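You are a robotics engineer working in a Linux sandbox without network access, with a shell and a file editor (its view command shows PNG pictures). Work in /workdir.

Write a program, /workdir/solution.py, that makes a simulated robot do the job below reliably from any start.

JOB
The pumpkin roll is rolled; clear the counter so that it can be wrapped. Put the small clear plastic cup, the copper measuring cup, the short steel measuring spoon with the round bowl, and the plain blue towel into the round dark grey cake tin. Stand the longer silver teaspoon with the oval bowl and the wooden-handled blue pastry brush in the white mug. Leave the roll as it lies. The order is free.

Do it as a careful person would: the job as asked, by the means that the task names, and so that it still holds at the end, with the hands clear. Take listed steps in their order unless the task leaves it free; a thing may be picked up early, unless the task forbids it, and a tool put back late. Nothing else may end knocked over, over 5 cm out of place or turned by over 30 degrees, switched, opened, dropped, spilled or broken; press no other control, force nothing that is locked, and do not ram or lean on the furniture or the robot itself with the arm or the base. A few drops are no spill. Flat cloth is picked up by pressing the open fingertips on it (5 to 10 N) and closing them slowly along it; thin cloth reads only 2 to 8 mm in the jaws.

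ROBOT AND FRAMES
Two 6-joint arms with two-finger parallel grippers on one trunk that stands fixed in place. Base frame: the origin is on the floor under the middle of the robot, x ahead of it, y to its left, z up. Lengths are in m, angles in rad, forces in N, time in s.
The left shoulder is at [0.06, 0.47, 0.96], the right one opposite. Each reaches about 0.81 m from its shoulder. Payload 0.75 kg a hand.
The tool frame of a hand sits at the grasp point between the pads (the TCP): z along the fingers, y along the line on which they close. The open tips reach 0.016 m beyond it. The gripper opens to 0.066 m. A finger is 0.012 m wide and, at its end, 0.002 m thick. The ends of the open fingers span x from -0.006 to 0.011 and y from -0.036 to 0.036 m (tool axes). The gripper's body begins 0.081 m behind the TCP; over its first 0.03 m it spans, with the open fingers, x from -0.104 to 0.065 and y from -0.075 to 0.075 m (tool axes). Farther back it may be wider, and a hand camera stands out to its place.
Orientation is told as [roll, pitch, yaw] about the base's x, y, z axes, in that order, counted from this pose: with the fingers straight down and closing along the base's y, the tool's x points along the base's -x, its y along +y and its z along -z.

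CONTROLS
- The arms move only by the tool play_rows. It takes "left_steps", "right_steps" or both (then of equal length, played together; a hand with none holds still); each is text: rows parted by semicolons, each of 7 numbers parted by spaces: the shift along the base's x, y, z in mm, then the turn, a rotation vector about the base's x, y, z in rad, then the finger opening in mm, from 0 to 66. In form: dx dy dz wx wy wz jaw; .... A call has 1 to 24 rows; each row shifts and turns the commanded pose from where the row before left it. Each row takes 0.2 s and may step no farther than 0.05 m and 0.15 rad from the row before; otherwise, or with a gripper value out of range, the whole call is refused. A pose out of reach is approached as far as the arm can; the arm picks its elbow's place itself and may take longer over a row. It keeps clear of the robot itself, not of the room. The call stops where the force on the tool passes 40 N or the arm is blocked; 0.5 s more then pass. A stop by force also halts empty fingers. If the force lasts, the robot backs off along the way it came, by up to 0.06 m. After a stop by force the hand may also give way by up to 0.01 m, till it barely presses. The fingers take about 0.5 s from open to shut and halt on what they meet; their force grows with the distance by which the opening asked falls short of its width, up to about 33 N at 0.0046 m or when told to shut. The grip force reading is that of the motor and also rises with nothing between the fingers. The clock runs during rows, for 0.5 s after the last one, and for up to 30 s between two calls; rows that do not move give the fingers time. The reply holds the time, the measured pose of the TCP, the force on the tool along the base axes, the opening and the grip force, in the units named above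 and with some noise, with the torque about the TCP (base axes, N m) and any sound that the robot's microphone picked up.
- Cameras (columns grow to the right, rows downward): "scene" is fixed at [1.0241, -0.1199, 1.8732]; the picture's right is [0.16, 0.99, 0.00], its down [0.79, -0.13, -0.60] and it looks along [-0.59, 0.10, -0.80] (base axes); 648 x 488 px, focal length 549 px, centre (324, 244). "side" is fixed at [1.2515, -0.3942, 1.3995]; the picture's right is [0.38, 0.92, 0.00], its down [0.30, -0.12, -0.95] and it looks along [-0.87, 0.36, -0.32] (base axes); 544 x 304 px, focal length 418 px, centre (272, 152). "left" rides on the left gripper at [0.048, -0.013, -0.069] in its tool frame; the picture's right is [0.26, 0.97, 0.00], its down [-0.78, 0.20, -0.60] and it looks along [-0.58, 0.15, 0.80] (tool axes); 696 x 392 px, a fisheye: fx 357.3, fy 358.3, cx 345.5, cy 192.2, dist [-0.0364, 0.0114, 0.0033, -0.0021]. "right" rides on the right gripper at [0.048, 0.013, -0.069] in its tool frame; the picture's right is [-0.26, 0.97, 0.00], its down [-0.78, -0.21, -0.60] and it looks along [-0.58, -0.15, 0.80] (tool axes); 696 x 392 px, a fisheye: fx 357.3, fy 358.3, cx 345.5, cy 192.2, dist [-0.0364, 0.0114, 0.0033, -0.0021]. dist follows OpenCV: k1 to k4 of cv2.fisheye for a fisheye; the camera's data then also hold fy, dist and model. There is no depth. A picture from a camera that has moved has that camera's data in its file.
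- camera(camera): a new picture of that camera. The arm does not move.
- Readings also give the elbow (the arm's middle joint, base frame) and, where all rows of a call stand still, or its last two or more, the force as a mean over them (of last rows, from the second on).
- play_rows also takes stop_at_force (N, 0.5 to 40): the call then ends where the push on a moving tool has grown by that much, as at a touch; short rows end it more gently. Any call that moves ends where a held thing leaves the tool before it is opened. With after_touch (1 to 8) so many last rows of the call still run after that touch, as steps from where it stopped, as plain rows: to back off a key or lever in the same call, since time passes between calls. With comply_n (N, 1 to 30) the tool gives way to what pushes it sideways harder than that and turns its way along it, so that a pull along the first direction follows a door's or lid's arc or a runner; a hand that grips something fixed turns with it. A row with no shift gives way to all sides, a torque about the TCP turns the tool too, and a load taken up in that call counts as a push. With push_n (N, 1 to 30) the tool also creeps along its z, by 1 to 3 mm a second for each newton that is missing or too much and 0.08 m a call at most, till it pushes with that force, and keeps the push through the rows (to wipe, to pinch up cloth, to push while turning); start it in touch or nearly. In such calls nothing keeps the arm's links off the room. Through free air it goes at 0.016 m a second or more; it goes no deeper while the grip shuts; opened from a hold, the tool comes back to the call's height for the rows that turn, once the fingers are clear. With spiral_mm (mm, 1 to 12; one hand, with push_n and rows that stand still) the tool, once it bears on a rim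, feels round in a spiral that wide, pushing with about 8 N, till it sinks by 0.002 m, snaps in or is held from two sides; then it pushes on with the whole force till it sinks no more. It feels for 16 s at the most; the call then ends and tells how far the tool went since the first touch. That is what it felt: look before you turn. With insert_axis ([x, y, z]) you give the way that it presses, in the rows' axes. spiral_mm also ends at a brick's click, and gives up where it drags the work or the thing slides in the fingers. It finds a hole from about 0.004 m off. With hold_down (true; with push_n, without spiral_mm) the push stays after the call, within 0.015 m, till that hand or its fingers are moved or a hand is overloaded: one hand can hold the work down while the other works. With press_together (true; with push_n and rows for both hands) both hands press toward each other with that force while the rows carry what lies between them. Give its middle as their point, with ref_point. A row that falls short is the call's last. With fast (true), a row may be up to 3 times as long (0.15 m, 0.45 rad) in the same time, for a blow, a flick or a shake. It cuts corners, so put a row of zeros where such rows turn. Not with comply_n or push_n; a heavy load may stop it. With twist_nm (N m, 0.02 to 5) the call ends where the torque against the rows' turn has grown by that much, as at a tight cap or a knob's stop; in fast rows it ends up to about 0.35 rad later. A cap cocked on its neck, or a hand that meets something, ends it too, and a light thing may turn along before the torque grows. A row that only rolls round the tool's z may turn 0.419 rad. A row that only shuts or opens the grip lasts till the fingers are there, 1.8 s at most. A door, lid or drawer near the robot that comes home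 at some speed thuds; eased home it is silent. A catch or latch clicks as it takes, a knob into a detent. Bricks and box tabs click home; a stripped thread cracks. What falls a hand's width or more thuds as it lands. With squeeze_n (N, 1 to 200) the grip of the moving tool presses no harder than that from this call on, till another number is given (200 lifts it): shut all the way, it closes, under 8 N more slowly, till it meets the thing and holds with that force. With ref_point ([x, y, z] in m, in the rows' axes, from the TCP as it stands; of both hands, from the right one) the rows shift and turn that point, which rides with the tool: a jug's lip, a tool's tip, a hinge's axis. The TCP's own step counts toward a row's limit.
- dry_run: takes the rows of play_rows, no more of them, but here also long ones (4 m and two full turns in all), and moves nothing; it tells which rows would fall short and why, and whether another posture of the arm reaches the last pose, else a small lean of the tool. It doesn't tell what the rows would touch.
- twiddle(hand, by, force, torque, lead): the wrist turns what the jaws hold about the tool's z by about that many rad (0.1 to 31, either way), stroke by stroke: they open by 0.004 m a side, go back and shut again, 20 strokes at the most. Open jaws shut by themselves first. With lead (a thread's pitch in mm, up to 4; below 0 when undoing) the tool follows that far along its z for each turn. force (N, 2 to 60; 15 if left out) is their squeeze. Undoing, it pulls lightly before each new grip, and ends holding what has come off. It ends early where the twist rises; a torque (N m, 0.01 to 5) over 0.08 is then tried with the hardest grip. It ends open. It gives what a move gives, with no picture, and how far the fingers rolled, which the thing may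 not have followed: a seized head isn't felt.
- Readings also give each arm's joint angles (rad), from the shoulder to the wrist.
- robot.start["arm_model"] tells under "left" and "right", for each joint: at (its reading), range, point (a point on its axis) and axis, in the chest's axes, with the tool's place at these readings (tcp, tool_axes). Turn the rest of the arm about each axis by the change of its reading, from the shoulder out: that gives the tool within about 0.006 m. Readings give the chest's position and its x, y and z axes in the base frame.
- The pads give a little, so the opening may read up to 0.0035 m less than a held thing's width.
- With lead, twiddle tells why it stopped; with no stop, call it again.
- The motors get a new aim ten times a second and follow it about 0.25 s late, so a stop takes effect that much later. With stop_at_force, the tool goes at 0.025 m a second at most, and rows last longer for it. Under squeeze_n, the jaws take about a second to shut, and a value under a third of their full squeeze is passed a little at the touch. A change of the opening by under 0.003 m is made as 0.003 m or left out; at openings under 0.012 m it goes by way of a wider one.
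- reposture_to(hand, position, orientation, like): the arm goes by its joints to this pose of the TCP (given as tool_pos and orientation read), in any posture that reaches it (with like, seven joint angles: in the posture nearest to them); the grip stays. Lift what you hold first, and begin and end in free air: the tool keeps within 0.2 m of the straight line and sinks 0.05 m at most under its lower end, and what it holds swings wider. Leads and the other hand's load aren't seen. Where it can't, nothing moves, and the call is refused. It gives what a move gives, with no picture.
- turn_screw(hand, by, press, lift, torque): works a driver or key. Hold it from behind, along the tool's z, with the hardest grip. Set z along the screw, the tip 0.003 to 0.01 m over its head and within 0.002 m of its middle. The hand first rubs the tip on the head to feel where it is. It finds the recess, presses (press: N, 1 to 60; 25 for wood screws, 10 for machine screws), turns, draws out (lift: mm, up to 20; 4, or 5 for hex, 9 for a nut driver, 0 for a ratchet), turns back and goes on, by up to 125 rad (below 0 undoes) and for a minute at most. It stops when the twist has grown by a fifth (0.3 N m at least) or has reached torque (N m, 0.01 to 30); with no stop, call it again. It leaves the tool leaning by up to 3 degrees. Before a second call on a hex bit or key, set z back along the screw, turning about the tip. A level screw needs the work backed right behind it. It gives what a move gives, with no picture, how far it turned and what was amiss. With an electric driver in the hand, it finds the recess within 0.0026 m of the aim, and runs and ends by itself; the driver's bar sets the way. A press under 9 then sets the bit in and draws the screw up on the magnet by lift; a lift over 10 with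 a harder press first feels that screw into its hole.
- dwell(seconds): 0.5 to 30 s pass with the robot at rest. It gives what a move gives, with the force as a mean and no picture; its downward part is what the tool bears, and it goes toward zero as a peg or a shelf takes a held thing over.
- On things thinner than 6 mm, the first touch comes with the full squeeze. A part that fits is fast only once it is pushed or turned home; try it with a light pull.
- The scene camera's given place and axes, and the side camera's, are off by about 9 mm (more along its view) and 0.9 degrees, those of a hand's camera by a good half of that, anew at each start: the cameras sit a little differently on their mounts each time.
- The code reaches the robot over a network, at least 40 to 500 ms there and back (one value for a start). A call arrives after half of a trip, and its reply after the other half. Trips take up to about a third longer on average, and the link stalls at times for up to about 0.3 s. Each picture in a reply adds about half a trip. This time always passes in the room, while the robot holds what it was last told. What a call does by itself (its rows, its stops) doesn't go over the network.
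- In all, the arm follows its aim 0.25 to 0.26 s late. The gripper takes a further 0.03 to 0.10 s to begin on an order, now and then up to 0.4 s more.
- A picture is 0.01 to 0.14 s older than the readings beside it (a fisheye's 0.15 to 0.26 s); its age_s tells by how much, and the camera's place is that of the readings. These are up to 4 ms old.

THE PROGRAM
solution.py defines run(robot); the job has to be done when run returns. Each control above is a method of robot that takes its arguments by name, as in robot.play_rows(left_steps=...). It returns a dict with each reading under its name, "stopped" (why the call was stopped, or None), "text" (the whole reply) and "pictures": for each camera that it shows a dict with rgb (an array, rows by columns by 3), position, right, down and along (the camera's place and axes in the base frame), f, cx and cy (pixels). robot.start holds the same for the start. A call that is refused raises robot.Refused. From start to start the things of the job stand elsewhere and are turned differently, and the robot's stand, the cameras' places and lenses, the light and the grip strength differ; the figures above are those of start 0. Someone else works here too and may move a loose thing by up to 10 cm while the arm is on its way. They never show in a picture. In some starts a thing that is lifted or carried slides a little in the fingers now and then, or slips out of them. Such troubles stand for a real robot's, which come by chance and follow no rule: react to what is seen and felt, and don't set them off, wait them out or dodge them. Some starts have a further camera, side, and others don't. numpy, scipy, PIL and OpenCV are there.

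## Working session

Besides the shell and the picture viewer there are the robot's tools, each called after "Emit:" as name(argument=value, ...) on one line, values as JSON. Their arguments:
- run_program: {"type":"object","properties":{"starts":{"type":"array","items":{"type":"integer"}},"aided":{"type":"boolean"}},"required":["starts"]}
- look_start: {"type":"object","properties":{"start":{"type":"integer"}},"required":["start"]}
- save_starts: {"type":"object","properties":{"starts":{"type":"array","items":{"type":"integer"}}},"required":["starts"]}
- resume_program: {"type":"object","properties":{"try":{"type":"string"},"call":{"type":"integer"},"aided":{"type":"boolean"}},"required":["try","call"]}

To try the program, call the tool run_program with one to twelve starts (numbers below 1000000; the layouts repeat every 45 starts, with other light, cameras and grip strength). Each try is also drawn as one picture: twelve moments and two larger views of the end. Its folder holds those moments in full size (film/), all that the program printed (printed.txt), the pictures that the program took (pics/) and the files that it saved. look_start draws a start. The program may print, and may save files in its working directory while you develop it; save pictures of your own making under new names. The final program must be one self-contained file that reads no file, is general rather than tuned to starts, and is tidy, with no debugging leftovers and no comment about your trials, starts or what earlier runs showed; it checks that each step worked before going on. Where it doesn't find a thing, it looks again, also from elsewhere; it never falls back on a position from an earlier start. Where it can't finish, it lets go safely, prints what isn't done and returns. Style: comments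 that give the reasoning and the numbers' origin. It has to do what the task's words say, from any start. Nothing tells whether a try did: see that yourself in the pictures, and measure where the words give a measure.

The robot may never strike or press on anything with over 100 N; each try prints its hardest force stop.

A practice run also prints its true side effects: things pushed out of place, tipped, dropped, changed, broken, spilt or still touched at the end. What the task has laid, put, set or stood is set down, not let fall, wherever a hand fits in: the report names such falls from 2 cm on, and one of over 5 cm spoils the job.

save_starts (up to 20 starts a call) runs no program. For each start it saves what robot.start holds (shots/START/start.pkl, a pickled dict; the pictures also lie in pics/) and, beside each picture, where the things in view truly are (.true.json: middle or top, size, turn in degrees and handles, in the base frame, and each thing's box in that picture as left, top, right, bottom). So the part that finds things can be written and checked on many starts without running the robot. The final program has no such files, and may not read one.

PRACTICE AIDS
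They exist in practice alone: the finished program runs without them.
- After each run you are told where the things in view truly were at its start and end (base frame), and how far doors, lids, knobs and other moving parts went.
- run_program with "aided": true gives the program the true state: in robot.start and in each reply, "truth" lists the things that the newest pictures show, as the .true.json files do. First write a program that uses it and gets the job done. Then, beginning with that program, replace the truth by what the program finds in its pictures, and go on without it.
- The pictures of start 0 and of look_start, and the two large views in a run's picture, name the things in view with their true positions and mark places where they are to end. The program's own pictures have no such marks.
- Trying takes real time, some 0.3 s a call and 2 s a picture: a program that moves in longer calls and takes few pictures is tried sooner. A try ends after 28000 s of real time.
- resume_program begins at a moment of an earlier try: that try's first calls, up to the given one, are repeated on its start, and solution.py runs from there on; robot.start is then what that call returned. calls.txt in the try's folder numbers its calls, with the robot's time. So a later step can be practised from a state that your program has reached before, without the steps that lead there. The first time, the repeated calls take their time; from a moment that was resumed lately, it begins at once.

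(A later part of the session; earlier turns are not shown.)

```bash
cd /workdir && cat src/g_see.py; cat exp/dbg.py; cat lg.sh
```

```text
# ---------------------------------------------------------------- finding things

def ramp(value, zero, one):
    return np.clip((value - zero) / (one - zero), 0, 1)


def colours(view):
    """For each colour a picture of how well each pixel has it, from 0 to 1.

    Warmth (log of red over blue) and light (log of brightness) are taken relative to the counter
    nearby, which cancels exposure, colour cast and glare.
    """
    rgb = blur(view.rgb.astype(np.float32), 0.7) + 4
    both = np.dstack([np.log(rgb[..., 0] / rgb[..., 2]), np.log(rgb.mean(-1))])
    small = cv2.resize(both, None, fx=.25, fy=.25)
    # Most of what is bright and beige below the camera is counter; glare only makes it paler.
    below = view.rays(4 * np.dstack(np.indices(small.shape[:2])[::-1])) @ view.axes[2] < -0.4
    beige = below & (view.clear[::4, ::4] > 0) & (np.abs(small[..., 0] - 0.65) < 0.45)
    beige = np.vstack([small[beige], (0.43, 5.0)])
    counter = np.float32(np.percentile(beige[beige[:, 1] > np.percentile(beige[:, 1], 90) - 0.4], 60, 0))
    small, local = small - counter, np.zeros_like(small)
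    for _ in range(3):
        alike = (np.abs(small - local) < (0.07, 0.3)).all(-1).astype(np.float32)
        local = blur(small * alike[..., None], 4) / (blur(alike, 4)[..., None] + 0.03)
    warmth, light = cv2.split(both - counter - cv2.resize(local, rgb.shape[1::-1]))
    # Measured warmth and light: clear cup -0.22, 0; mug -0.24, -0.15; steel -0.22, -0.3;
    # tin -0.29, -0.8; brush under -0.55; towel -1, -0.3; wood 0.27, -0.1; copper 0.5, -0.35;
    # floor 0.35, -1; the robot's grey trunk -0.5 to -0.3.
    blue = ramp(warmth, -0.42, -0.6)
    pale = ramp(warmth, -0.04, -0.2) * (1 - blue)
    not_red = ramp(rgb[..., 1] ** 2 / rgb[..., 0] / rgb[..., 2], 0.6, 0.8)
    return {'warmth': warmth, 'light': light, 'blue': blue, 'pale': pale,
            'cloth': ramp(warmth, -0.55, -0.75),
            'grey': pale * ramp(light, -0.45, -0.2),
            'white': pale * ramp(light, -0.9, -0.5),
            'steel': pale * ramp(blur(light, 2), -0.85, -0.55),
            'dark': ramp(warmth, 0, -0.12) * (1 - blue) * ramp(light, 0, -0.35),
            'wood': ramp(warmth, 0.07, 0.22) * ramp(light, -0.6, -0.35),
            'copper': ramp(warmth, 0.15, 0.42) * ramp(light, -1.1, -0.75) * not_red,
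            'floor': ramp(light, -0.3, -0.6) * not_red,
            'bare': ramp(np.abs(warmth), 0.16, 0.08) * ramp(blur(light, 2), -0.8, -0.5)}


class Patch:
    """A view redrawn as a plain camera would see it that looks straight at `centre`.

    Each colour is less its mean within `soft`, so that its sum over a silhouette is the contrast
    along the silhouette's edge.
    """

    def __init__(self, view, centre, half, cell, soft, kind, others):
        self.eye, self.soft = view.position, soft / cell
        distance, along = np.linalg.norm(centre - self.eye), unit(centre - self.eye)
        right = unit(np.cross(view.axes[:, 1], along))
        self.axes = np.array([right, np.cross(along, right), along]).T
        self.focal, self.middle = distance / cell, int(half / cell)
        steps = np.arange(-self.middle, self.middle + 1) * cell
        pixels = view.project(centre + steps[:, None] * right + steps[:, None, None] * self.axes[:, 1])
        pixels = pixels.astype(np.float32)
        self.clear = sample(view.clear, pixels)
        for hull in (hull for thing in others for hull in thing.hulls):
            if ((hull - self.eye) @ along).min() > 0.01:
                fill_hull(self.clear, self.project(hull), 0)
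        self.clear = cv2.erode(self.clear, np.ones((3, 3))).astype(np.float32)
        self.contrast = {}
        for colour in kind.colours:
            image = sample(view.colours[colour], pixels)
            self.contrast[colour] = (image - masked_blur(image, self.clear, self.soft)) * self.clear
        # A pixel that covers 1.5 mm of the thing counts half as much as a fine one.
        self.weight = 1 / (1 + (distance / view.focal[0] / 0.0015) ** 2)

    def project(self, points):
        p = (points - self.eye) @ self.axes
        return p[..., :2] / p[..., 2:] * self.focal + self.middle

    def match(self, thing, shifts):
        """The contrast along the thing's edge for each shift, and what it would be at best in
        the part that can be seen and in all of it."""
        moves = self.project(thing.middle + shifts) - self.project(thing.middle)
        pad, found, best = int(np.abs(moves).max()) + 2, 0, np.zeros(2)
        for colour, hulls in thing.kind.colours.items():
            outlines = [self.project(thing.world(hull)) for hull in hulls]
            corners = np.clip(np.vstack(outlines), pad, 2 * self.middle - pad - 1).astype(int)
            (left, top), (right, bottom) = corners.min(0), corners.max(0) + 2
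            shape = np.zeros((bottom - top, right - left), np.float32)
            for outline in outlines:
                fill_hull(shape, outline - (left, top))
            sums = cv2.matchTemplate(self.contrast[colour][top - pad:bottom + pad, left - pad:right + pad],
                                     shape, cv2.TM_CCORR)
            found += sample(sums, (moves + pad).astype(np.float32)[None])[0]
            edge = shape * (1 - cv2.GaussianBlur(shape, (0, 0), self.soft, borderType=cv2.BORDER_CONSTANT))
            best += (edge * self.clear[top:bottom, left:right]).sum(), edge.sum()
        return self.weight * found, self.weight * best


def fit(poses, shifts, views, others, cell):
    """Of these poses of a thing, each with each shift, the one that the views bear out best.

    Its `score` is 1 for a perfect edge; `seen` is how many whole, sharp views' worth tell of it.
    """
    kind, corners = poses[0].kind, np.vstack([pose.world(pose.kind.cloud[:12]) for pose in poses])
    centre = (corners.min(0) + corners.max(0)) / 2
    half = 1.2 * np.linalg.norm(corners - centre, axis=1).max() + np.abs(shifts).max() + 0.015
    patches = [Patch(view, centre, half, cell, 0.004, kind, others) for view in views]
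    best, most = None, -np.inf
    for pose in poses:
        found, (visible, whole) = (sum(terms) for terms in zip(*(p.match(pose, shifts) for p in patches)))
        whole /= sum(patch.weight for patch in patches)
        # A stretch of edge speaks for the pose if it has more than a fifth of the full contrast.
        if found.max() - 0.2 * visible > most:
            best, most = pose.shifted(shifts[found.argmax()]), found.max() - 0.2 * visible
            best.score, best.seen = found.max() / (visible + 0.15 * whole), visible / whole
    return best


def plane(first, second, reach, step):
    """Shifts along two directions."""
    steps = np.arange(-reach, reach + step / 2, step)
    return np.stack(combinations(steps, steps), -1) @ np.array([first, second])


def showing(views, spot, count=4):
    """The views that show this spot best. Under 20 degrees of elevation they are of no use: the
    room is then behind a thing, and its walls mirror the counter."""
    around = spot + plane(*np.eye(3)[:2], 0.02, 0.01)
    worth = [visibility(view, view.clear, around).mean() * ramp(unit(view.position - spot)[2], 0.35, 1)
             / (1 + (np.linalg.norm(view.position - spot) / view.focal[0] / 0.0015) ** 2)
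             for view in views]
    return [views[i] for i in np.argsort(worth)[::-1][:count] if worth[i] > 0.02]


def refit(thing, views, others):
    """A lying thing's pose from a guess that is good to a few millimetres; None if out of sight."""
    views = showing(views, thing.cloud.mean(0))
    if not views:
        return None
    turns = np.arange(-5, 6) * 0.002 / thing.kind.radius * thing.kind.handled
    poses = [Thing.lying(thing.kind, thing.middle, thing.yaw + turn, thing.rest, thing.level)
             for turn in np.unique(turns)]
    return fit(poses, plane(*np.eye(3)[:2], 0.006, 0.0005), views, others, 0.001)


def against_tin(view, tin):
    """What shows through the tin's mouth. Against its dark, smooth floor grey is whatever is
    lighter, copper whatever is warmer, and steel whatever glints more than the picture's grain."""
    shades, view = view.colours, copy.copy(view)
    view.clear = view.clear & view.cover([tin.world(circle(TIN_RIM - TOP, TIN_INSIDE))])
    if view.clear.any():
        light, copper = shades['light'], ramp(shades['warmth'], -0.1, 0.2)
        lighter = ramp(light - np.percentile(light[view.clear > 0], 70), 0, 0.35)
        glints = cv2.morphologyEx(blur(np.abs(light - blur(light, 1.2)), 1), cv2.MORPH_CLOSE, np.ones((9, 9)))
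        steel = ramp(glints - np.percentile(glints[view.clear > 0], 30), 0.01, 0.05)
        view.colours = dict(shades, grey=lighter * shades['pale'], copper=copper, steel=steel * (1 - copper))
    return view


def changes(before, after, mug):
    """The later of two views from one place, with its colours standing for what has changed.
    Polished steel has no colour of its own in the air or in the mug, but it does show this way."""
    ratio = np.log(blur(np.float32(after.rgb), 0.8) + 15) - np.log(blur(np.float32(before.rgb), 0.8) + 15)
    # Exposure and shadows change broadly, and the median over 80 pixels takes that out.
    broad = cv2.medianBlur(np.uint8(np.clip(ratio[::4, ::4] * 100 + 128, 0, 255)), 21)
    ratio -= cv2.resize(np.float32(broad) / 100 - 1.28, ratio.shape[1::-1])
    view = copy.copy(after)
    changed, warmth = ramp(np.abs(ratio).max(-1), 0.05, 0.25), after.colours['warmth']
    view.colours = {'steel': changed, 'wood': changed * ramp(warmth, -0.15, 0.05),
                    'blue': changed * ramp(warmth, -0.2, -0.4)}
    wall = after.cover(mug.hulls[:1]) & (1 - after.cover(mug.hulls[1:2]))
    view.clear = before.clear & after.clear & (1 - wall)
    return view


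def fit_held(held, tcp, axes, views):
    """Where a utensil in the fingers truly is: it can only have slid and turned between the pads.
    It may also have been taken far off the meant place, if it was moved at the last moment."""
    poses = [held.carried(tcp, axes @ about(1, turn)) for turn in sorted(np.arange(-0.6, 0.61, 0.015), key=abs)]
    best = fit(poses[:1], np.zeros((1, 3)), views, (), 0.001)
    near = fit(poses, plane(axes[:, 0], axes[:, 2], 0.015, 0.001), views, (), 0.001)
    far = fit(poses[:9], plane(best.axes[:, 0], best.axes[:, 2] / 10, 0.09, 0.003), views, (), 0.002)
    for other in near, far:
        # A true fit scores about 0.4. The less there is to see, the more a chance fit can gain.
        if other.score > 0.25 and (other.score - best.score) * other.seen > 0.06:
            best = other
    return best


def fit_standing(released, mug, views):
    """The pose of a utensil that was let go in the mug; None if it is not seen there. Its handle
    tips and swings until it rests on the rim or on the other utensil; its foot seldom slides."""
    kind, rim = released.kind, np.r_[mug.middle[:2], MUG_RIM]
    foot, lean = np.r_[released.foot[:2], MUG_FLOOR], np.arctan2(*released.axes[1::-1, 0])
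    for swings, slides in (np.arange(-2, 2.05, 0.1), [0]), (np.arange(-3, 3.2, 0.15), [-.028, -.014, .014]):
        choices = combinations(lean + swings, slides, (.018, .031), np.arange(6) * np.pi / 3)
        poses = [Thing(kind, *standing(kind, foot + slide * heading(way), rim + top * heading(way), spin))
                 for way, slide, top, spin in zip(*choices)]
        best = fit(poses, plane(*np.eye(3)[:2], 0.007, 0.001), views, (), 0.001)
        if best.score > 0.1:        # half of what a true fit scores
            return best
    return None


def colour_map(colour, views, others, grid, height):
    """How well the views agree on this colour at this height, and their weight, as maps."""
    total = weights = 0
    for view in views:
        clear = view.clear & (1 - view.cover(hull for thing in others for hull in thing.hulls))
        pixels = grid.pixels(view, height)
        weight = sample(clear, pixels) / (1 + (grid.footprint(view, height) / 0.0015) ** 2)
        total, weights = total + weight * sample(view.colours[colour], pixels), weights + weight
    return (total / (weights + 1e-3)).astype(np.float32), weights


def search(kind, views, others, level=TOP, near=None, radius=0.14, most=8):
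    """The likeliest places of a thing where the arms can reach, and within `radius` of `near`."""
    grid = Grid(*(WORK_AREA if near is None else (near - 0.14, near + 0.14)), 0.002)
    colour, (head, *_) = kind.parts[0]
    size = np.ptp(head, axis=0)
    image, weights = colour_map(colour, views, others, grid, level + max(size[2] / 2, size[2] - 0.015))
    # Blobs as large as the thing's bowl or head.
    sigma, mask = size[:2].mean() / 3 / grid.cell, (weights > 0.05).astype(np.float32)
    blobs = (blur(image * mask, sigma) - masked_blur(image, mask, 2 * sigma) * blur(mask, sigma))
    blobs *= blur((weights / (weights + 0.2)).astype(np.float32), sigma)
    blobs *= np.min([apart(grid.points(), shoulder) for shoulder in SHOULDER.values()], 0) < 0.85
    if near is not None:
        blobs *= apart(grid.points(), near) < radius
    peaks = np.argwhere((blobs == cv2.dilate(blobs, np.ones((11, 11)))) & (blobs > 0.02))
    yaws = np.arange(0, 2 * np.pi if kind.handled else 0.01, min(0.014 / kind.radius, 0.3))
    found = []
    for spot in grid.at(peaks[np.argsort(-blobs[tuple(peaks.T)])[:most]]):
        poses = [Thing.lying(kind, spot, yaw, rest, level)
                 for rest in range(len(kind.rests)) for yaw in yaws]
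        shown = showing(views, poses[0].middle)
        if shown:
            rough = fit(poses, plane(*np.eye(3)[:2], 0.004 + size[0] / 4, 0.002), shown, others, 0.002)
            found.append(refit(rough, views, others) or rough)
    return sorted(found, key=lambda thing: -thing.score)


def find_towel(views, others, height=TOP):
    """Points on the largest blue patch at this height, one for each 4 square millimetres; None if
    it is too small. Even crumpled the towel covers twice the 20 cm2 of the brush's head."""
    grid = Grid(*WORK_AREA, 0.002)
    image, weights = colour_map('cloth', views, others, grid, height + 0.004)
    blue = cv2.morphologyEx(np.uint8((image > 0.45) & (weights > 0.03)), cv2.MORPH_OPEN, np.ones((5, 5)))
    _, labels = cv2.connectedComponents(blue)
    sizes = np.bincount(labels.ravel(), blue.ravel()) * grid.cell ** 2
    return grid.at(np.argwhere(labels == sizes.argmax()), height) if sizes.max() > 0.004 else None


def towel_lies(towel, views, others):
    """Whether what the views show of these points is still blue; a shift of 25 mm bares a seventh."""
    grid = Grid(towel.min(0) - 0.01, towel.max(0) + 0.01, 0.002)
    image, weights = colour_map('cloth', views, others, grid, TOP + 0.004)
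    cells = tuple(np.round(grid.index(towel)).astype(int).T)
    return (image[cells] < 0.4)[weights[cells] > 0.03].sum() <= (weights[cells] > 0.03).sum() / 7


COUNTER = Grid((0.2, -0.9), (1.0, 1.0), 0.008)


def bare_counter(views):
    return colour_map('bare', views, (), COUNTER, TOP)[0] > 0.6


def find_slab(views):
    """The map of the counter's extent. Colour does not tell it from a floor that shines, but only
    at its height do the speckles of different views coincide."""
    grid = Grid(*WORK_AREA)
    bands, masks = (np.array(maps) for maps in zip(*(speckles(view, grid) for view in views)))
    power = (bands ** 2).sum(0)
    agreement = blur(bands.sum(0) ** 2 - power, 8) / (blur((masks.sum(0) - 1) * power, 8) + 1)
    # It is about 0.5 on the counter and 0 elsewhere. Closing fills in what lies under things.
    slab = np.uint8(sample(agreement, np.float32(grid.index(COUNTER.points())[..., ::-1])) > 0.2)
    slab = cv2.morphologyEx(slab, cv2.MORPH_OPEN, np.ones((3, 3)))
    slab = cv2.morphologyEx(slab, cv2.MORPH_CLOSE, cv2.getStructuringElement(cv2.MORPH_ELLIPSE, (13, 13)))
    return cv2.erode(slab, np.ones((3, 3))) > 0        # the blur has widened it by a cell


def clutter(views, slab, known):
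    """A field around whatever stands on the counter besides these clouds: all space above it
    through which no camera sees bare counter or, beyond its edge, the dark floor."""
    # The edge is taken to run straight on where too little of it has been seen.
    seen = np.flatnonzero(slab.sum(0) > 15)
    edge = COUNTER.at(np.c_[slab.argmax(0)[seen], seen])

    def beyond(points):
        return points[..., 0] < np.interp(points[..., 1], edge[:, 1], edge[:, 0])

    backdrops = []
    for view in views:
        rays = view.rays(np.dstack(np.indices(view.clear.shape)[::-1])) @ view.axes.T
        floor = beyond(view.position + rays * (TOP - view.position[2]) / np.minimum(rays[..., 2:], -0.01))
        backdrops.append(view.clear & (blur(view.colours['bare'] + floor * view.colours['floor'], 2) > 0.7))
    vacant = np.zeros(COUNTER.shape, np.uint8)
    for cloud in known:
        fill_hull(vacant, COUNTER.index(cloud)[:, ::-1])
    vacant = (cv2.dilate(vacant, np.ones((5, 5))) > 0) | (COUNTER.points()[..., 0] < 0.3)
    heights = np.zeros(COUNTER.shape)
    for height in np.arange(0.01, 0.4, 0.01):
        points = COUNTER.points(TOP + height)
        # A polished base mirrors the counter and passes for bare, so only from 50 mm on must
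        # there be something below.
        taken = ~vacant if height < 0.055 else (heights > height - 0.015) & ~(beyond(points) & (height > 0.085))
        for view, backdrop in zip(views, backdrops):
            taken &= visibility(view, backdrop, points) == 0
        # What is under 24 mm across is a groove or a speck, and what is over twice as high as
        # wide is a blind spot of the cameras.
        across = 1 + 2 * max(1, int(height / 4 / COUNTER.cell))
        heights[cv2.morphologyEx(np.uint8(taken), cv2.MORPH_OPEN, np.ones((across, across))) > 0] = height
    return Field(np.vstack([COUNTER.at(np.argwhere(heights >= height), TOP + height)
                            for height in np.unique(heights)[1:]]), COUNTER.cell, 0.008)


# ================= development logging (not part of the final program)
import pickle, time, sys, traceback, builtins
np.set_printoptions(precision=1, suppress=True, linewidth=220)
_out = open('out.txt', 'w'); _S = dict(t=0, n=0, truth={}, pics=0, job=None); _D = []
_NAMES = {'clear cup': 'small clear cup', 'copper cup': 'copper measuring cup', 'measuring spoon': 'steel measuring spoon'}
def L(*a): builtins.print('[%3d %4.0fs]' % (_S['n'], _S['t']), *a, file=_out, flush=True)
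def print(*a):
    L('PRINT', *a); builtins.print(*a); e = sys.exc_info()[1]
    if e and not isinstance(e, Trouble): L('CRASH', traceback.format_exc())
class _Abort(BaseException): pass
class _Robot:
    def __init__(s, r): s.r = r; s.start = r.start; s.Refused = r.Refused; s.note(r.start)
    def note(s, r):
        _S['t'] = r.get('time', _S['t'])
        for t in r.get('truth', []): _S['truth'][t['name']] = dict(t, n=_S['n'])
        if r.get('stopped'): L('STOPPED', r['stopped'], r['text'][:300].replace('\n', ' '))
        for k in r:
            if 'sound' in k or 'hear' in k: L('SOUND', r[k])
    def __getattr__(s, k):
        def f(**a):
            if _S['pics'] > 170: raise _Abort()
            r = getattr(s.r, k)(**a); _S['n'] += 1; _S['pics'] += k == 'camera'; s.note(r); return r
        return f
def _d(v): return dict(focal=v.focal, centre=v.centre, dist=v.dist, position=v.position, axes=v.axes, side=v.arm and v.arm.side, clear=np.packbits(v.clear), n=v.n, before=getattr(v, 'before', None))
def _t(t): return None if t is None else dict({k: x for k, x in vars(t).items() if k != 'kind'}, kind=t.kind.name)
def _dump(tag, views, **k):
    j = _S['job']; _D.append(dict(tag=tag, n=_S['n'], views=[_d(v) for v in views], things={k.name: _t(t) for k, t in j.things.items()}, stowed=[k.name for k in j.stowed], truth=dict(_S['truth']),
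        arms={a.side: dict(pose=a.pose(a.q), opening=a.opening, held=_t(a.held), hulls=a.hulls()) for a in j.arms}, **k))
def _s(t):
    if t is None: return 'None'
    o = '%s %s' % (t.kind.name, t.middle * 1000)
    if hasattr(t, 'yaw'): o += ' yaw %d rest %d' % (np.degrees(t.yaw), t.rest)
    if hasattr(t, 'score'): o += ' sc %.2f seen %.2f' % (t.score, t.seen)
    return o
def _truth(kind):
    t = _S['truth'].get(_NAMES.get(kind.name, kind.name))
    return '' if not t else 'TRUE@%d %s %s' % (t['n'], np.array(t['centre']) * 1000, {k: x for k, x in t.items() if k in ('yaw', 'top_z', 'tilt', 'tilt_deg')})
def _wrap(owner, name, after=None, before=None):
    f = getattr(owner, name) if owner else globals()[name]
    def g(*a, **k):
        if before: before(*a, **k)
        t0 = time.process_time(); r = f(*a, **k); _S['dt'] = time.process_time() - t0
        if after: after(r, *a, **k)
        return r
    if owner: setattr(owner, name, g)
    else: globals()[name] = g
def _g(g): return 'tilt %d roll %d cost %.1f open %d' % (np.degrees(np.arccos(-g.axes[2, 2])), np.degrees(np.arcsin(g.axes[2, 1])), g.cost, g.opening * 1000)
_wrap(View, '__init__', lambda r, v, *a: setattr(v, 'n', _S['pics']))
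_wrap(None, 'calibrate', lambda r, arms, v: L('calibrate', r, len(v), '%.0fs' % _S['dt']))
_wrap(None, 'search', lambda r, kind, v, *a, **k: L('  search', len(v), '|'.join(_s(t) for t in r[:1]), ['%.2f' % t.score for t in r[1:3]], _truth(kind), '%.0fs' % _S['dt']))
_wrap(Kitchen, 'survey', lambda r, s: _dump('survey', s.surveyed, slab=s.slab, errors=[a.errors for a in s.arms]))
_wrap(Kitchen, 'look', lambda r, *a, **k: _dump('look', r))
_wrap(Kitchen, 'locate', None, lambda s, kind: L('locate', kind.name))
_wrap(Job, 'stow', None, lambda s, kind: (_S.update(depth=0), L('=== stow', kind.name)))
def _chk(s, views):
    L('  check', len(views), ' '.join('%s:%s' % (k.name[:5], 'x' if t is None else '%.2f/%.2f/%.0f' % (t.score, t.seen, 1000 * np.linalg.norm(t.middle - s.things[k].middle))) for k in s.things if k not in s.stowed and k not in s.lost for t in [refit(s.things[k], views, s.others(k))]))
    if len(views) < 3: _dump('check', views)
_wrap(Kitchen, 'check', None, _chk)
_wrap(None, 'relay_plan', lambda r, *a: L('relay %.1f' % r[0], r[1] and (r[1].side, _g(r[2]), _s(r[3])), '%.0fs' % _S['dt']), lambda *a: _S.update(depth=1))
_wrap(None, 'direct_plan', lambda r, arms, th, *a: _S.get('depth') or L('direct %.1f' % r[0], r[1] and (r[1].side, _g(r[2]), 'x %.3f' % ((r[2].point - th.position) @ th.axes[:, 0]), 'drop', _g(r[3])), '%.0fs' % _S['dt']))
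_wrap(Job, 'plan_drop', lambda r, s, arm, *a: L('  drop', _g(r), r.tcp * 1000, 'lean %d end 1' % np.degrees(np.arccos(abs((r.axes @ arm.held.axes)[2, 0])))))
_wrap(Job, 'reach', lambda r, s, arm, way: (L('  reach miss', r * 1000, 'turn', np.degrees(rotvec(arm.pose(arm.q)[1] @ way.axes.T)), 'F', np.array(arm.reply[arm.side + '_force'])), _S.get('snap') and not arm.held and _dump('reach', [s.picture(arm)])))
_wrap(Arm, 'set_jaw', lambda r, arm, o, **k: o == 0 and L('  shut opening %.1f grip %.1f' % (arm.opening * 1000, arm.reply[arm.side + '_grasp_force'])))
_wrap(Job, 'take', lambda r, s, arm, *a: (L('  lifted opening %.1f' % (arm.opening * 1000)), _S.get('snap') and _dump('lifted', [s.picture(arm, False)])))
_wrap(Job, 'open_hand', None, lambda s, arm, *o: L('  let go at opening %.1f' % (arm.opening * 1000)))
_wrap(Job, 'audit', None, lambda s: L('=== audit'))
_wrap(None, 'towel_lies', lambda r, *a: L('  towel lies', r))
def _rh(r, held, tcp, axes, views):
    h = r.seen_from(tcp, axes); L('  in hand', _s(r), 'shift', (h.position - held.position) * 1000, 'turn', np.degrees(rotvec(h.axes @ held.axes.T)), _truth(r.kind), '%.0fs' % _S['dt']); _dump('held', views, fit=_t(r))
_wrap(None, 'fit_held', _rh)
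_wrap(None, 'fit_standing', lambda r, rel, mug, views: (L('  standing', _s(r), r and r.cloud.mean(0) * 1000, _truth(rel.kind), '%.0fs' % _S['dt']), _dump('standing', views, fit=_t(r or rel))))
_wrap(None, 'changes', lambda r, a, b, mug: setattr(r, 'before', a.n))
_wrap(None, 'find_towel', lambda r, *a: L('  towel', None if r is None else (r.mean(0) * 1000, len(r) * .04), _S['truth'].get('plain tea towel', {}).get('centre')))
_wrap(Job, 'easiest', lambda r, s, arms, o, what: L('  ', what, r[0].side, _g(r[1]), r[1].tcp * 1000))
_wrap(Job, 'stow_towel', None, lambda s: L('=== towel'))
_wrap(Kitchen, '__init__', lambda r, s, *a: _S.update(job=s))
_run = run
def run(robot):
    try: _run(_Robot(robot))
    except _Abort: print('too many pictures')
    L('done cpu %.0f' % time.process_time())
    pickle.dump(_D, open('data.pkl', 'wb'))
#!/bin/sh
# lg.sh RUN [pattern to drop]
grep -v "${2:-search 15\|locate \| check }" /workdir/runs/$1*/out.txt | sed "s/{'yaw': /y/; s/, 'tilt': / t/; s/}//; s/  */ /g; s/stopped in row/row/; s/; the commanded pose is now the measured one//" | cut -c1-${3:-200}
```

Emit:
run_program(starts=[25,26,28,31,33,37,38,39,1], aided=true)

```text
start 25: the program ran to its end; ended at 544 s after 300 calls; force stops 0; side effects: none; picture: runs/033_start25/film.png
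truly, at the start (base frame, m): small clear cup middle [0.545, 0.117, 0.936], turned 132.0 degrees; cake tin middle [0.455, 0.3, 0.947], turned 90.0 degrees; copper measuring cup middle [0.568, 0.079, 0.925], turned 78.0 degrees; steel measuring spoon middle [0.45, 0.134, 0.917], turned 90.0 degrees; plain tea towel middle [0.469, 0.51, 0.912], its own corners [[0.571, 0.429, 0.91], [0.572, 0.435, 0.912], [0.564, 0.433, 0.914], [0.562, 0.431, 0.916]], 26% lying open; teaspoon middle [0.348, 0.097, 0.917], turned 145.0 degrees; mug middle [0.559, -0.077, 0.957], turned 162.0 degrees; pastry brush middle [0.38, 0.01, 0.916], turned 180.0 degrees; dial middle [0.51, -0.31, 0.958], turned to 0.0 degrees (shut 0.0, open 355.0); stand mixer speed dial middle [0.575, -0.667, 1.198], turned to 0.0 degrees (shut 0.0, open 120.0); kitchen timer middle [0.51, -0.31, 0.927], turned 100.0 degrees; kitchen scale middle [0.59, -0.46, 0.919], turned 90.0 degrees; left sink cover middle [0.57, 0.307, 0.903], turned 90.0 degrees; stand mixer head middle [0.649, -0.74, 1.196], turned to -0.0 degrees (shut 0.0, open 50.0); kitchen scale tare button middle [0.676, -0.405, 0.929], slid to -0.0 (shut 0.0, open 0.002)
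truly, at the end (base frame, m): small clear cup middle [0.532, 0.292, 0.933], turned -138.0 degrees; cake tin middle [0.454, 0.299, 0.947], turned 90.0 degrees; copper measuring cup middle [0.438, 0.254, 0.929], turned 10.0 degrees; steel measuring spoon middle [0.467, 0.334, 0.919], turned 63.0 degrees; plain tea towel middle [0.463, 0.298, 0.939], its own corners [[0.458, 0.212, 0.915], [0.465, 0.218, 0.915], [0.457, 0.216, 0.918], [0.448, 0.21, 0.923]], 10% lying open; teaspoon middle [0.548, -0.074, 0.986], turned -26.0 degrees; mug middle [0.559, -0.077, 0.957], turned 162.0 degrees; pastry brush middle [0.546, -0.091, 1.007], turned 16.0 degrees; dial middle [0.51, -0.31, 0.958], turned to 0.0 degrees (shut 0.0, open 355.0); kitchen timer middle [0.51, -0.31, 0.927], turned 100.0 degrees; pumpkin roll middle [0.48, 0.681, 0.945]; stand mixer speed dial middle [0.575, -0.667, 1.198], turned to 0.0 degrees (shut 0.0, open 120.0); left sink cover middle [0.57, 0.307, 0.903], turned 90.0 degrees; kitchen scale middle [0.59, -0.46, 0.919], turned 90.0 degrees; right sink cover middle [0.57, 0.603, 0.903], turned 90.0 degrees
truly, parts that move: dial turns from 0 (shut) to 355 (open) degrees: 0 at the start, 0 to 0 on the way, 0 at the end; stand mixer speed dial turns from 0 (shut) to 120 (open) degrees: 0 at the start, 0 to 0 on the way, 0 at the end; stand mixer head turns from 0 (shut) to 50 (open) degrees: -0 at the start, -0 to -0 on the way, -0 at the end; kitchen scale tare button slides from 0 (shut) to 2 (open) mm: -0 at the start, -0 to -0 on the way, -0 at the end
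The counter is cleared.

start 26: the program ran to its end; ended at 621 s after 331 calls; force stops 0; side effects: none; picture: runs/033_start26/film.png
truly, at the start (base frame, m): small clear cup middle [0.595, 0.067, 0.936], turned 132.0 degrees; cake tin middle [0.505, 0.25, 0.947], turned 90.0 degrees; copper measuring cup middle [0.618, 0.029, 0.925], turned 78.0 degrees; steel measuring spoon middle [0.5, 0.084, 0.917], turned 90.0 degrees; plain tea towel middle [0.519, 0.46, 0.912], its own corners [[0.621, 0.379, 0.91], [0.622, 0.385, 0.912], [0.614, 0.383, 0.914], [0.612, 0.381, 0.916]], 26% lying open; teaspoon middle [0.4, 0.03, 0.917], turned -180.0 degrees; mug middle [0.546, -0.16, 0.957], turned -75.0 degrees; pastry brush middle [0.441, -0.032, 0.916], turned 179.0 degrees; dial middle [0.56, -0.36, 0.958], turned to 0.0 degrees (shut 0.0, open 355.0); kitchen timer middle [0.56, -0.36, 0.927], turned 100.0 degrees; stand mixer speed dial middle [0.625, -0.717, 1.198], turned to 0.0 degrees (shut 0.0, open 120.0); kitchen scale middle [0.64, -0.51, 0.919], turned 90.0 degrees
truly, at the end (base frame, m): small clear cup middle [0.572, 0.216, 0.938], turned 173.0 degrees; cake tin middle [0.505, 0.25, 0.947], turned 90.0 degrees; copper measuring cup middle [0.477, 0.206, 0.929], turned -10.0 degrees; steel measuring spoon middle [0.507, 0.284, 0.917], turned -131.0 degrees; plain tea towel middle [0.516, 0.252, 0.936], its own corners [[0.453, 0.244, 0.915], [0.45, 0.248, 0.915], [0.449, 0.24, 0.915], [0.447, 0.238, 0.916]], 10% lying open; teaspoon middle [0.533, -0.115, 0.985], turned -69.0 degrees; mug middle [0.546, -0.16, 0.957], turned -75.0 degrees; pastry brush middle [0.545, -0.112, 1.007], turned -96.0 degrees; dial middle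 [0.56, -0.36, 0.958], turned to 0.0 degrees (shut 0.0, open 355.0); kitchen timer middle [0.56, -0.36, 0.927], turned 100.0 degrees; pumpkin roll middle [0.53, 0.631, 0.945]; right sink cover middle [0.62, 0.553, 0.903], turned 90.0 degrees; kitchen scale middle [0.64, -0.51, 0.919], turned 90.0 degrees; left sink cover middle [0.62, 0.257, 0.903], turned 90.0 degrees
truly, parts that move: dial turns from 0 (shut) to 355 (open) degrees: 0 at the start, 0 to 0 on the way, 0 at the end; stand mixer speed dial turns from 0 (shut) to 120 (open) degrees: 0 at the start, 0 to 0 on the way, 0 at the end; kitchen scale tare button slides from 0 (shut) to 2 (open) mm: -0 at the start, -0 to -0 on the way, -0 at the end; tap lever turns from 0 (shut) to 55 (open) degrees: 0 at the start, 0 to 0 on the way, 0 at the end
the left arm stopped: stopped in row 15 (left hand): the held thing left the tool; the commanded pose is now the measured one
The counter is cleared.

start 28: the program ran to its end; ended at 1049 s after 489 calls; force stops 0; side effects: none; picture: runs/033_start28/film.png
truly, at the start (base frame, m): small clear cup middle [0.595, 0.117, 0.936], turned 132.0 degrees; cake tin middle [0.505, 0.3, 0.947], turned 90.0 degrees; copper measuring cup middle [0.618, 0.079, 0.925], turned 78.0 degrees; steel measuring spoon middle [0.5, 0.134, 0.917], turned 90.0 degrees; plain tea towel middle [0.519, 0.51, 0.912], its own corners [[0.621, 0.429, 0.91], [0.622, 0.435, 0.912], [0.614, 0.433, 0.914], [0.612, 0.431, 0.916]], 26% lying open; teaspoon middle [0.4, 0.08, 0.917], turned -180.0 degrees; mug middle [0.613, -0.178, 0.957], turned 92.0 degrees; pastry brush middle [0.443, 0.021, 0.916], turned 173.0 degrees; dial middle [0.56, -0.31, 0.958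], turned to 0.0 degrees (shut 0.0, open 355.0); stand mixer speed dial middle [0.625, -0.667, 1.198], turned to 0.0 degrees (shut 0.0, open 120.0); kitchen timer middle [0.56, -0.31, 0.927], turned 100.0 degrees; kitchen scale middle [0.64, -0.46, 0.919], turned 90.0 degrees
truly, at the end (base frame, m): small clear cup middle [0.487, 0.239, 0.932], turned 26.0 degrees; cake tin middle [0.505, 0.3, 0.947], turned 90.0 degrees; copper measuring cup middle [0.551, 0.317, 0.929], turned 138.0 degrees; steel measuring spoon middle [0.484, 0.336, 0.917], turned 19.0 degrees; plain tea towel middle [0.504, 0.286, 0.943], its own corners [[0.49, 0.216, 0.915], [0.489, 0.207, 0.915], [0.496, 0.207, 0.916], [0.494, 0.206, 0.919]], 11% lying open; teaspoon middle [0.587, -0.197, 0.984], turned 5.0 degrees; mug middle [0.614, -0.178, 0.957], turned 92.0 degrees; pastry brush middle [0.587, -0.195, 1.016], turned 6.0 degrees; dial middle [0.56, -0.31, 0.958], turned to 0.0 degrees (shut 0.0, open 355.0); kitchen timer middle [0.56, -0.31, 0.927], turned 100.0 degrees; pumpkin roll middle [0.53, 0.681, 0.945]; stand mixer speed dial middle [0.625, -0.667, 1.198], turned to 0.0 degrees (shut 0.0, open 120.0); kitchen scale middle [0.64, -0.46, 0.919], turned 90.0 degrees; left sink cover middle [0.62, 0.307, 0.903], turned 90.0 degrees
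truly, parts that move: dial turns from 0 (shut) to 355 (open) degrees: 0 at the start, 0 to 0 on the way, 0 at the end; stand mixer speed dial turns from 0 (shut) to 120 (open) degrees: 0 at the start, 0 to 0 on the way, 0 at the end; kitchen scale tare button slides from 0 (shut) to 2 (open) mm: -0 at the start, -0 to -0 on the way, -0 at the end; tap lever turns from 0 (shut) to 55 (open) degrees: 0 at the start, 0 to 0 on the way, 0 at the end
the left arm stopped: stopped in row 14 (left hand): the held thing left the tool; the commanded pose is now the measured one
The counter is cleared.

start 31: the program did not end by itself; ended at 85 s after 50 calls; force stops 0; side effects: none; picture: runs/033_start31/film.png
truly, at the start (base frame, m): small clear cup middle [0.545, 0.067, 0.936], turned 132.0 degrees; cake tin middle [0.455, 0.25, 0.947], turned 90.0 degrees; copper measuring cup middle [0.568, 0.029, 0.925], turned 78.0 degrees; steel measuring spoon middle [0.45, 0.084, 0.917], turned 90.0 degrees; plain tea towel middle [0.469, 0.46, 0.912], its own corners [[0.571, 0.379, 0.91], [0.572, 0.385, 0.912], [0.564, 0.383, 0.914], [0.562, 0.381, 0.916]], 26% lying open; teaspoon middle [0.35, 0.03, 0.917], turned -180.0 degrees; mug middle [0.535, -0.141, 0.957], turned 9.0 degrees; pastry brush middle [0.38, -0.04, 0.916], turned 180.0 degrees; dial middle [0.51, -0.36, 0.958], turned to 0.0 degrees (shut 0.0, open 355.0); kitchen timer middle [0.51, -0.36, 0.927], turned 100.0 degrees; stand mixer speed dial middle [0.575, -0.717, 1.198], turned to 0.0 degrees (shut 0.0, open 120.0); kitchen scale middle [0.59, -0.51, 0.919], turned 90.0 degrees; left sink cover middle [0.57, 0.257, 0.903], turned 90.0 degrees; kitchen scale tare button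 middle [0.676, -0.455, 0.929], slid to -0.0 (shut 0.0, open 0.002)
truly, at the end (base frame, m): small clear cup middle [0.545, 0.067, 0.936], turned 132.0 degrees; cake tin middle [0.455, 0.25, 0.947], turned 90.0 degrees; copper measuring cup middle [0.568, 0.029, 0.925], turned 78.0 degrees; steel measuring spoon middle [0.45, 0.084, 0.917], turned 90.0 degrees; plain tea towel middle [0.469, 0.46, 0.912], its own corners [[0.571, 0.379, 0.91], [0.572, 0.385, 0.912], [0.564, 0.383, 0.914], [0.562, 0.381, 0.916]], 26% lying open; teaspoon middle [0.35, 0.03, 0.917], turned -180.0 degrees; mug middle [0.535, -0.141, 0.957], turned 9.0 degrees; pastry brush middle [0.38, -0.04, 0.916], turned 180.0 degrees; dial middle [0.51, -0.36, 0.958], turned to 0.0 degrees (shut 0.0, open 355.0); kitchen timer middle [0.51, -0.36, 0.927], turned 100.0 degrees; pumpkin roll middle [0.48, 0.631, 0.945]; right sink cover middle [0.57, 0.553, 0.903], turned 90.0 degrees; kitchen scale middle [0.59, -0.51, 0.919], turned 90.0 degrees; left sink cover middle [0.57, 0.257, 0.903], turned 90.0 degrees; stand mixer speed dial middle [0.575, -0.717, 1.198], turned to 0.0 degrees (shut 0.0, open 120.0)
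truly, parts that move: dial turns from 0 (shut) to 355 (open) degrees: 0 at the start, 0 to 0 on the way, 0 at the end; stand mixer speed dial turns from 0 (shut) to 120 (open) degrees: 0 at the start, 0 to 0 on the way, 0 at the end; kitchen scale tare button slides from 0 (shut) to 2 (open) mm: -0 at the start, -0 to -0 on the way, -0 at the end

start 33: the program ran to its end; ended at 571 s after 308 calls; force stops 0; side effects: none; picture: runs/033_start33/film.png
truly, at the start (base frame, m): small clear cup middle [0.545, 0.067, 0.936], turned 132.0 degrees; cake tin middle [0.455, 0.25, 0.947], turned 90.0 degrees; copper measuring cup middle [0.568, 0.029, 0.925], turned 78.0 degrees; steel measuring spoon middle [0.45, 0.084, 0.917], turned 90.0 degrees; plain tea towel middle [0.469, 0.46, 0.912], its own corners [[0.571, 0.379, 0.91], [0.572, 0.385, 0.912], [0.564, 0.383, 0.914], [0.562, 0.381, 0.916]], 26% lying open; teaspoon middle [0.35, 0.03, 0.917], turned -180.0 degrees; mug middle [0.566, -0.218, 0.957], turned 91.0 degrees; pastry brush middle [0.38, -0.04, 0.916], turned 180.0 degrees; dial middle [0.51, -0.36, 0.958], turned to 0.0 degrees (shut 0.0, open 355.0); kitchen timer middle [0.51, -0.36, 0.927], turned 100.0 degrees; left sink cover middle [0.57, 0.257, 0.903], turned 90.0 degrees
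truly, at the end (base frame, m): small clear cup middle [0.445, 0.186, 0.931], turned 32.0 degrees; cake tin middle [0.455, 0.25, 0.947], turned 90.0 degrees; copper measuring cup middle [0.5, 0.267, 0.929], turned 152.0 degrees; steel measuring spoon middle [0.414, 0.255, 0.919], turned -88.0 degrees; plain tea towel middle [0.447, 0.242, 0.94], its own corners [[0.448, 0.202, 0.915], [0.467, 0.216, 0.915], [0.488, 0.205, 0.914], [0.499, 0.21, 0.914]], 12% lying open; teaspoon middle [0.589, -0.236, 0.982], turned -174.0 degrees; mug middle [0.566, -0.218, 0.957], turned 91.0 degrees; pastry brush middle [0.595, -0.242, 1.009], turned 174.0 degrees; dial middle [0.51, -0.36, 0.958], turned to 0.0 degrees (shut 0.0, open 355.0); kitchen timer middle [0.51, -0.36, 0.927], turned 100.0 degrees; pumpkin roll middle [0.48, 0.631, 0.945]; kitchen scale middle [0.59, -0.51, 0.919], turned 90.0 degrees; right sink cover middle [0.57, 0.553, 0.903], turned 90.0 degrees; left sink cover middle [0.57, 0.257, 0.903], turned 90.0 degrees; stand mixer speed dial middle [0.575, -0.717, 1.198], turned to 0.0 degrees (shut 0.0, open 120.0)
truly, parts that move: dial turns from 0 (shut) to 355 (open) degrees: 0 at the start, 0 to 0 on the way, 0 at the end; stand mixer speed dial turns from 0 (shut) to 120 (open) degrees: 0 at the start, 0 to 0 on the way, 0 at the end; kitchen scale tare button slides from 0 (shut) to 2 (open) mm: -0 at the start, -0 to -0 on the way, -0 at the end; tap lever turns from 0 (shut) to 55 (open) degrees: 0 at the start, 0 to 0 on the way, 0 at the end
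the left arm stopped: stopped in row 15 (left hand): the held thing left the tool; the commanded pose is now the measured one
the left arm stopped: stopped in row 15 (left hand): the held thing left the tool; the commanded pose is now the measured one
The counter is cleared.

start 37: the program ran to its end; ended at 618 s after 298 calls; force stops 0; side effects: none; picture: runs/033_start37/film.png
truly, at the start (base frame, m): small clear cup middle [0.595, 0.067, 0.936], turned 132.0 degrees; cake tin middle [0.505, 0.25, 0.947], turned 90.0 degrees; copper measuring cup middle [0.618, 0.029, 0.925], turned 78.0 degrees; steel measuring spoon middle [0.5, 0.084, 0.917], turned 90.0 degrees; plain tea towel middle [0.519, 0.46, 0.912], its own corners [[0.621, 0.379, 0.91], [0.622, 0.385, 0.912], [0.614, 0.383, 0.914], [0.612, 0.381, 0.916]], 26% lying open; teaspoon middle [0.397, 0.071, 0.917], turned -142.0 degrees; mug middle [0.619, -0.214, 0.957], turned -167.0 degrees; pastry brush middle [0.43, -0.04, 0.916], turned 180.0 degrees; dial middle [0.56, -0.36, 0.958], turned to 0.0 degrees (shut 0.0, open 355.0); pumpkin roll middle [0.53, 0.631, 0.945]; kitchen timer middle [0.56, -0.36, 0.927], turned 100.0 degrees; stand mixer speed dial middle [0.625, -0.717, 1.198], turned to 0.0 degrees (shut 0.0, open 120.0); right sink cover middle [0.62, 0.553, 0.903], turned 90.0 degrees; kitchen scale middle [0.64, -0.51, 0.919], turned 90.0 degrees; steel handled bowl middle [0.478, 0.8, 0.984], turned -110.0 degrees
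truly, at the end (base frame, m): small clear cup middle [0.575, 0.24, 0.938], turned -175.0 degrees; cake tin middle [0.505, 0.25, 0.947], turned 90.0 degrees; copper measuring cup middle [0.483, 0.205, 0.929], turned 3.0 degrees; steel measuring spoon middle [0.503, 0.285, 0.917], turned -127.0 degrees; plain tea towel middle [0.508, 0.238, 0.937], its own corners [[0.508, 0.158, 0.916], [0.512, 0.163, 0.915], [0.539, 0.16, 0.914], [0.543, 0.162, 0.926]], 12% lying open; teaspoon middle [0.659, -0.194, 0.984], turned -132.0 degrees; mug middle [0.619, -0.214, 0.957], turned -167.0 degrees; pastry brush middle [0.653, -0.184, 1.008], turned -126.0 degrees; dial middle [0.56, -0.36, 0.958], turned to 0.0 degrees (shut 0.0, open 355.0); kitchen timer middle [0.56, -0.36, 0.927], turned 100.0 degrees; pumpkin roll middle [0.53, 0.631, 0.945]; right sink cover middle [0.62, 0.553, 0.903], turned 90.0 degrees; kitchen scale middle [0.64, -0.51, 0.919], turned 90.0 degrees; left sink cover middle [0.62, 0.257, 0.903], turned 90.0 degrees
truly, parts that move: dial turns from 0 (shut) to 355 (open) degrees: 0 at the start, 0 to 0 on the way, 0 at the end; stand mixer speed dial turns from 0 (shut) to 120 (open) degrees: 0 at the start, 0 to 0 on the way, 0 at the end; kitchen scale tare button slides from 0 (shut) to 2 (open) mm: -0 at the start, -0 to -0 on the way, -0 at the end
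The counter is cleared.

start 38: the program ran to its end; ended at 605 s after 302 calls; force stops 0; side effects: none; picture: runs/033_start38/film.png
truly, at the start (base frame, m): small clear cup middle [0.545, 0.068, 0.936], turned 132.0 degrees; cake tin middle [0.455, 0.25, 0.947], turned 90.0 degrees; copper measuring cup middle [0.568, 0.029, 0.925], turned 78.0 degrees; steel measuring spoon middle [0.45, 0.084, 0.917], turned 90.0 degrees; plain tea towel middle [0.469, 0.46, 0.912], its own corners [[0.571, 0.379, 0.91], [0.572, 0.385, 0.912], [0.564, 0.384, 0.914], [0.562, 0.381, 0.916]], 26% lying open; teaspoon middle [0.35, 0.03, 0.917], turned -180.0 degrees; mug middle [0.535, -0.211, 0.957], turned 118.0 degrees; pastry brush middle [0.38, -0.04, 0.916], turned -180.0 degrees; dial middle [0.51, -0.36, 0.958], turned to 0.0 degrees (shut 0.0, open 355.0); kitchen timer middle [0.51, -0.36, 0.927], turned 100.0 degrees; left sink cover middle [0.569, 0.257, 0.903], turned 90.0 degrees
truly, at the end (base frame, m): small clear cup middle [0.454, 0.173, 0.931], turned 27.0 degrees; cake tin middle [0.455, 0.25, 0.947], turned 90.0 degrees; copper measuring cup middle [0.501, 0.258, 0.929], turned 128.0 degrees; steel measuring spoon middle [0.434, 0.272, 0.917], turned -103.0 degrees; plain tea towel middle [0.448, 0.249, 0.931], its own corners [[0.406, 0.213, 0.915], [0.414, 0.204, 0.915], [0.421, 0.196, 0.915], [0.432, 0.19, 0.915]], 10% lying open; teaspoon middle [0.556, -0.202, 0.985], turned -112.0 degrees; mug middle [0.535, -0.211, 0.957], turned 118.0 degrees; pastry brush middle [0.572, -0.215, 1.007], turned -159.0 degrees; dial middle [0.51, -0.36, 0.958], turned to 0.0 degrees (shut 0.0, open 355.0); kitchen timer middle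 [0.51, -0.36, 0.927], turned 100.0 degrees; pumpkin roll middle [0.48, 0.632, 0.945]; right sink cover middle [0.569, 0.553, 0.903], turned 90.0 degrees; kitchen scale middle [0.59, -0.51, 0.919], turned 90.0 degrees; left sink cover middle [0.569, 0.257, 0.903], turned 90.0 degrees; stand mixer speed dial middle [0.575, -0.717, 1.198], turned to 0.0 degrees (shut 0.0, open 120.0)
truly, parts that move: dial turns from 0 (shut) to 355 (open) degrees: 0 at the start, 0 to 0 on the way, 0 at the end; stand mixer speed dial turns from 0 (shut) to 120 (open) degrees: 0 at the start, 0 to 0 on the way, 0 at the end; kitchen scale tare button slides from 0 (shut) to 2 (open) mm: -0 at the start, -0 to -0 on the way, -0 at the end
The counter is cleared.

start 39: the program ran to its end; ended at 573 s after 288 calls; force stops 0; side effects: clear cup was dropped, not set down; small clear cup was let fall 15 cm into its place; picture: runs/033_start39/film.png
truly, at the start (base frame, m): small clear cup middle [0.545, 0.067, 0.936], turned 132.0 degrees; cake tin middle [0.455, 0.25, 0.947], turned 90.0 degrees; copper measuring cup middle [0.568, 0.029, 0.925], turned 78.0 degrees; steel measuring spoon middle [0.45, 0.084, 0.917], turned 90.0 degrees; plain tea towel middle [0.469, 0.46, 0.912], its own corners [[0.571, 0.379, 0.91], [0.572, 0.385, 0.912], [0.564, 0.383, 0.914], [0.562, 0.381, 0.916]], 26% lying open; teaspoon middle [0.348, 0.08, 0.917], turned -31.0 degrees; mug middle [0.551, -0.2, 0.957], turned -27.0 degrees; pastry brush middle [0.38, -0.04, 0.916], turned 180.0 degrees; dial middle [0.51, -0.36, 0.958], turned to 0.0 degrees (shut 0.0, open 355.0); kitchen timer middle [0.51, -0.36, 0.927], turned 100.0 degrees; kitchen scale middle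 [0.59, -0.51, 0.919], turned 90.0 degrees; kitchen scale tare button middle [0.676, -0.455, 0.929], slid to -0.0 (shut 0.0, open 0.002); left sink cover middle [0.57, 0.257, 0.903], turned 90.0 degrees
truly, at the end (base frame, m): small clear cup middle [0.484, 0.269, 0.93], turned -76.0 degrees; cake tin middle [0.455, 0.25, 0.947], turned 90.0 degrees; copper measuring cup middle [0.439, 0.203, 0.929], turned 18.0 degrees; steel measuring spoon middle [0.423, 0.272, 0.917], turned -122.0 degrees; plain tea towel middle [0.454, 0.247, 0.937], its own corners [[0.486, 0.333, 0.915], [0.48, 0.334, 0.916], [0.483, 0.33, 0.918], [0.485, 0.332, 0.921]], 13% lying open; teaspoon middle [0.559, -0.181, 0.984], turned -154.0 degrees; mug middle [0.551, -0.2, 0.957], turned -27.0 degrees; pastry brush middle [0.566, -0.189, 1.008], turned -170.0 degrees; dial middle [0.51, -0.36, 0.958], turned to 0.0 degrees (shut 0.0, open 355.0); kitchen timer middle [0.51, -0.36, 0.927], turned 100.0 degrees; pumpkin roll middle [0.48, 0.631, 0.945]; right sink cover middle [0.57, 0.553, 0.903], turned 90.0 degrees; left sink cover middle [0.57, 0.257, 0.903], turned 90.0 degrees; kitchen scale middle [0.59, -0.51, 0.919], turned 90.0 degrees; stand mixer speed dial middle [0.575, -0.717, 1.198], turned to 0.0 degrees (shut 0.0, open 120.0)
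truly, parts that move: dial turns from 0 (shut) to 355 (open) degrees: 0 at the start, 0 to 0 on the way, 0 at the end; kitchen scale tare button slides from 0 (shut) to 2 (open) mm: -0 at the start, -0 to -0 on the way, -0 at the end; stand mixer speed dial turns from 0 (shut) to 120 (open) degrees: 0 at the start, 0 to 0 on the way, 0 at the end
the left arm stopped: stopped in row 7 (left hand): the held thing left the tool; the commanded pose is now the measured one
The counter is cleared.

start 1: the program ran to its end; ended at 700 s after 316 calls; force stops 0; side effects: none; picture: runs/033_start1/film.png
truly, at the start (base frame, m): small clear cup middle [0.595, 0.117, 0.936], turned 132.0 degrees; cake tin middle [0.505, 0.3, 0.947], turned 90.0 degrees; copper measuring cup middle [0.618, 0.079, 0.925], turned 78.0 degrees; steel measuring spoon middle [0.5, 0.134, 0.917], turned 90.0 degrees; plain tea towel middle [0.519, 0.51, 0.912], its own corners [[0.621, 0.429, 0.91], [0.622, 0.435, 0.912], [0.614, 0.433, 0.914], [0.612, 0.431, 0.916]], 26% lying open; teaspoon middle [0.4, 0.08, 0.917], turned -180.0 degrees; mug middle [0.612, -0.159, 0.957], turned 15.0 degrees; pastry brush middle [0.43, 0.01, 0.916], turned 180.0 degrees; dial middle [0.56, -0.31, 0.958], turned to 0.0 degrees (shut 0.0, open 355.0); steel handled bowl middle [0.478, 0.85, 0.984], turned -110.0 degrees; kitchen timer middle [0.56, -0.31, 0.927], turned 100.0 degrees; pumpkin roll middle [0.53, 0.681, 0.945]; stand mixer speed dial middle [0.625, -0.667, 1.198], turned to 0.0 degrees (shut 0.0, open 120.0); kitchen scale middle [0.64, -0.46, 0.919], turned 90.0 degrees
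truly, at the end (base frame, m): small clear cup middle [0.571, 0.266, 0.935], turned -174.0 degrees; cake tin middle [0.505, 0.3, 0.947], turned 90.0 degrees; copper measuring cup middle [0.5, 0.349, 0.929], turned -151.0 degrees; steel measuring spoon middle [0.501, 0.263, 0.921], turned -92.0 degrees; plain tea towel middle [0.512, 0.297, 0.942], its own corners [[0.583, 0.301, 0.916], [0.585, 0.317, 0.914], [0.585, 0.346, 0.914], [0.58, 0.356, 0.916]], 11% lying open; teaspoon middle [0.622, -0.159, 0.984], turned 172.0 degrees; mug middle [0.612, -0.159, 0.957], turned 15.0 degrees; pastry brush middle [0.56, -0.162, 1.016], turned -2.0 degrees; dial middle [0.56, -0.31, 0.958], turned to 0.0 degrees (shut 0.0, open 355.0); kitchen timer middle [0.56, -0.31, 0.927], turned 100.0 degrees; pumpkin roll middle [0.53, 0.681, 0.945]; stand mixer speed dial middle [0.625, -0.667, 1.198], turned to 0.0 degrees (shut 0.0, open 120.0); left sink cover middle [0.62, 0.307, 0.903], turned 90.0 degrees; kitchen scale middle [0.64, -0.46, 0.919], turned 90.0 degrees
truly, parts that move: dial turns from 0 (shut) to 355 (open) degrees: 0 at the start, 0 to 0 on the way, 0 at the end; stand mixer speed dial turns from 0 (shut) to 120 (open) degrees: 0 at the start, 0 to 0 on the way, 0 at the end; kitchen scale tare button slides from 0 (shut) to 2 (open) mm: -0 at the start, -0 to -0 on the way, -0 at the end; tap lever turns from 0 (shut) to 55 (open) degrees: 0 at the start, 0 to 0 on the way, 0 at the end
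The counter is cleared.
```

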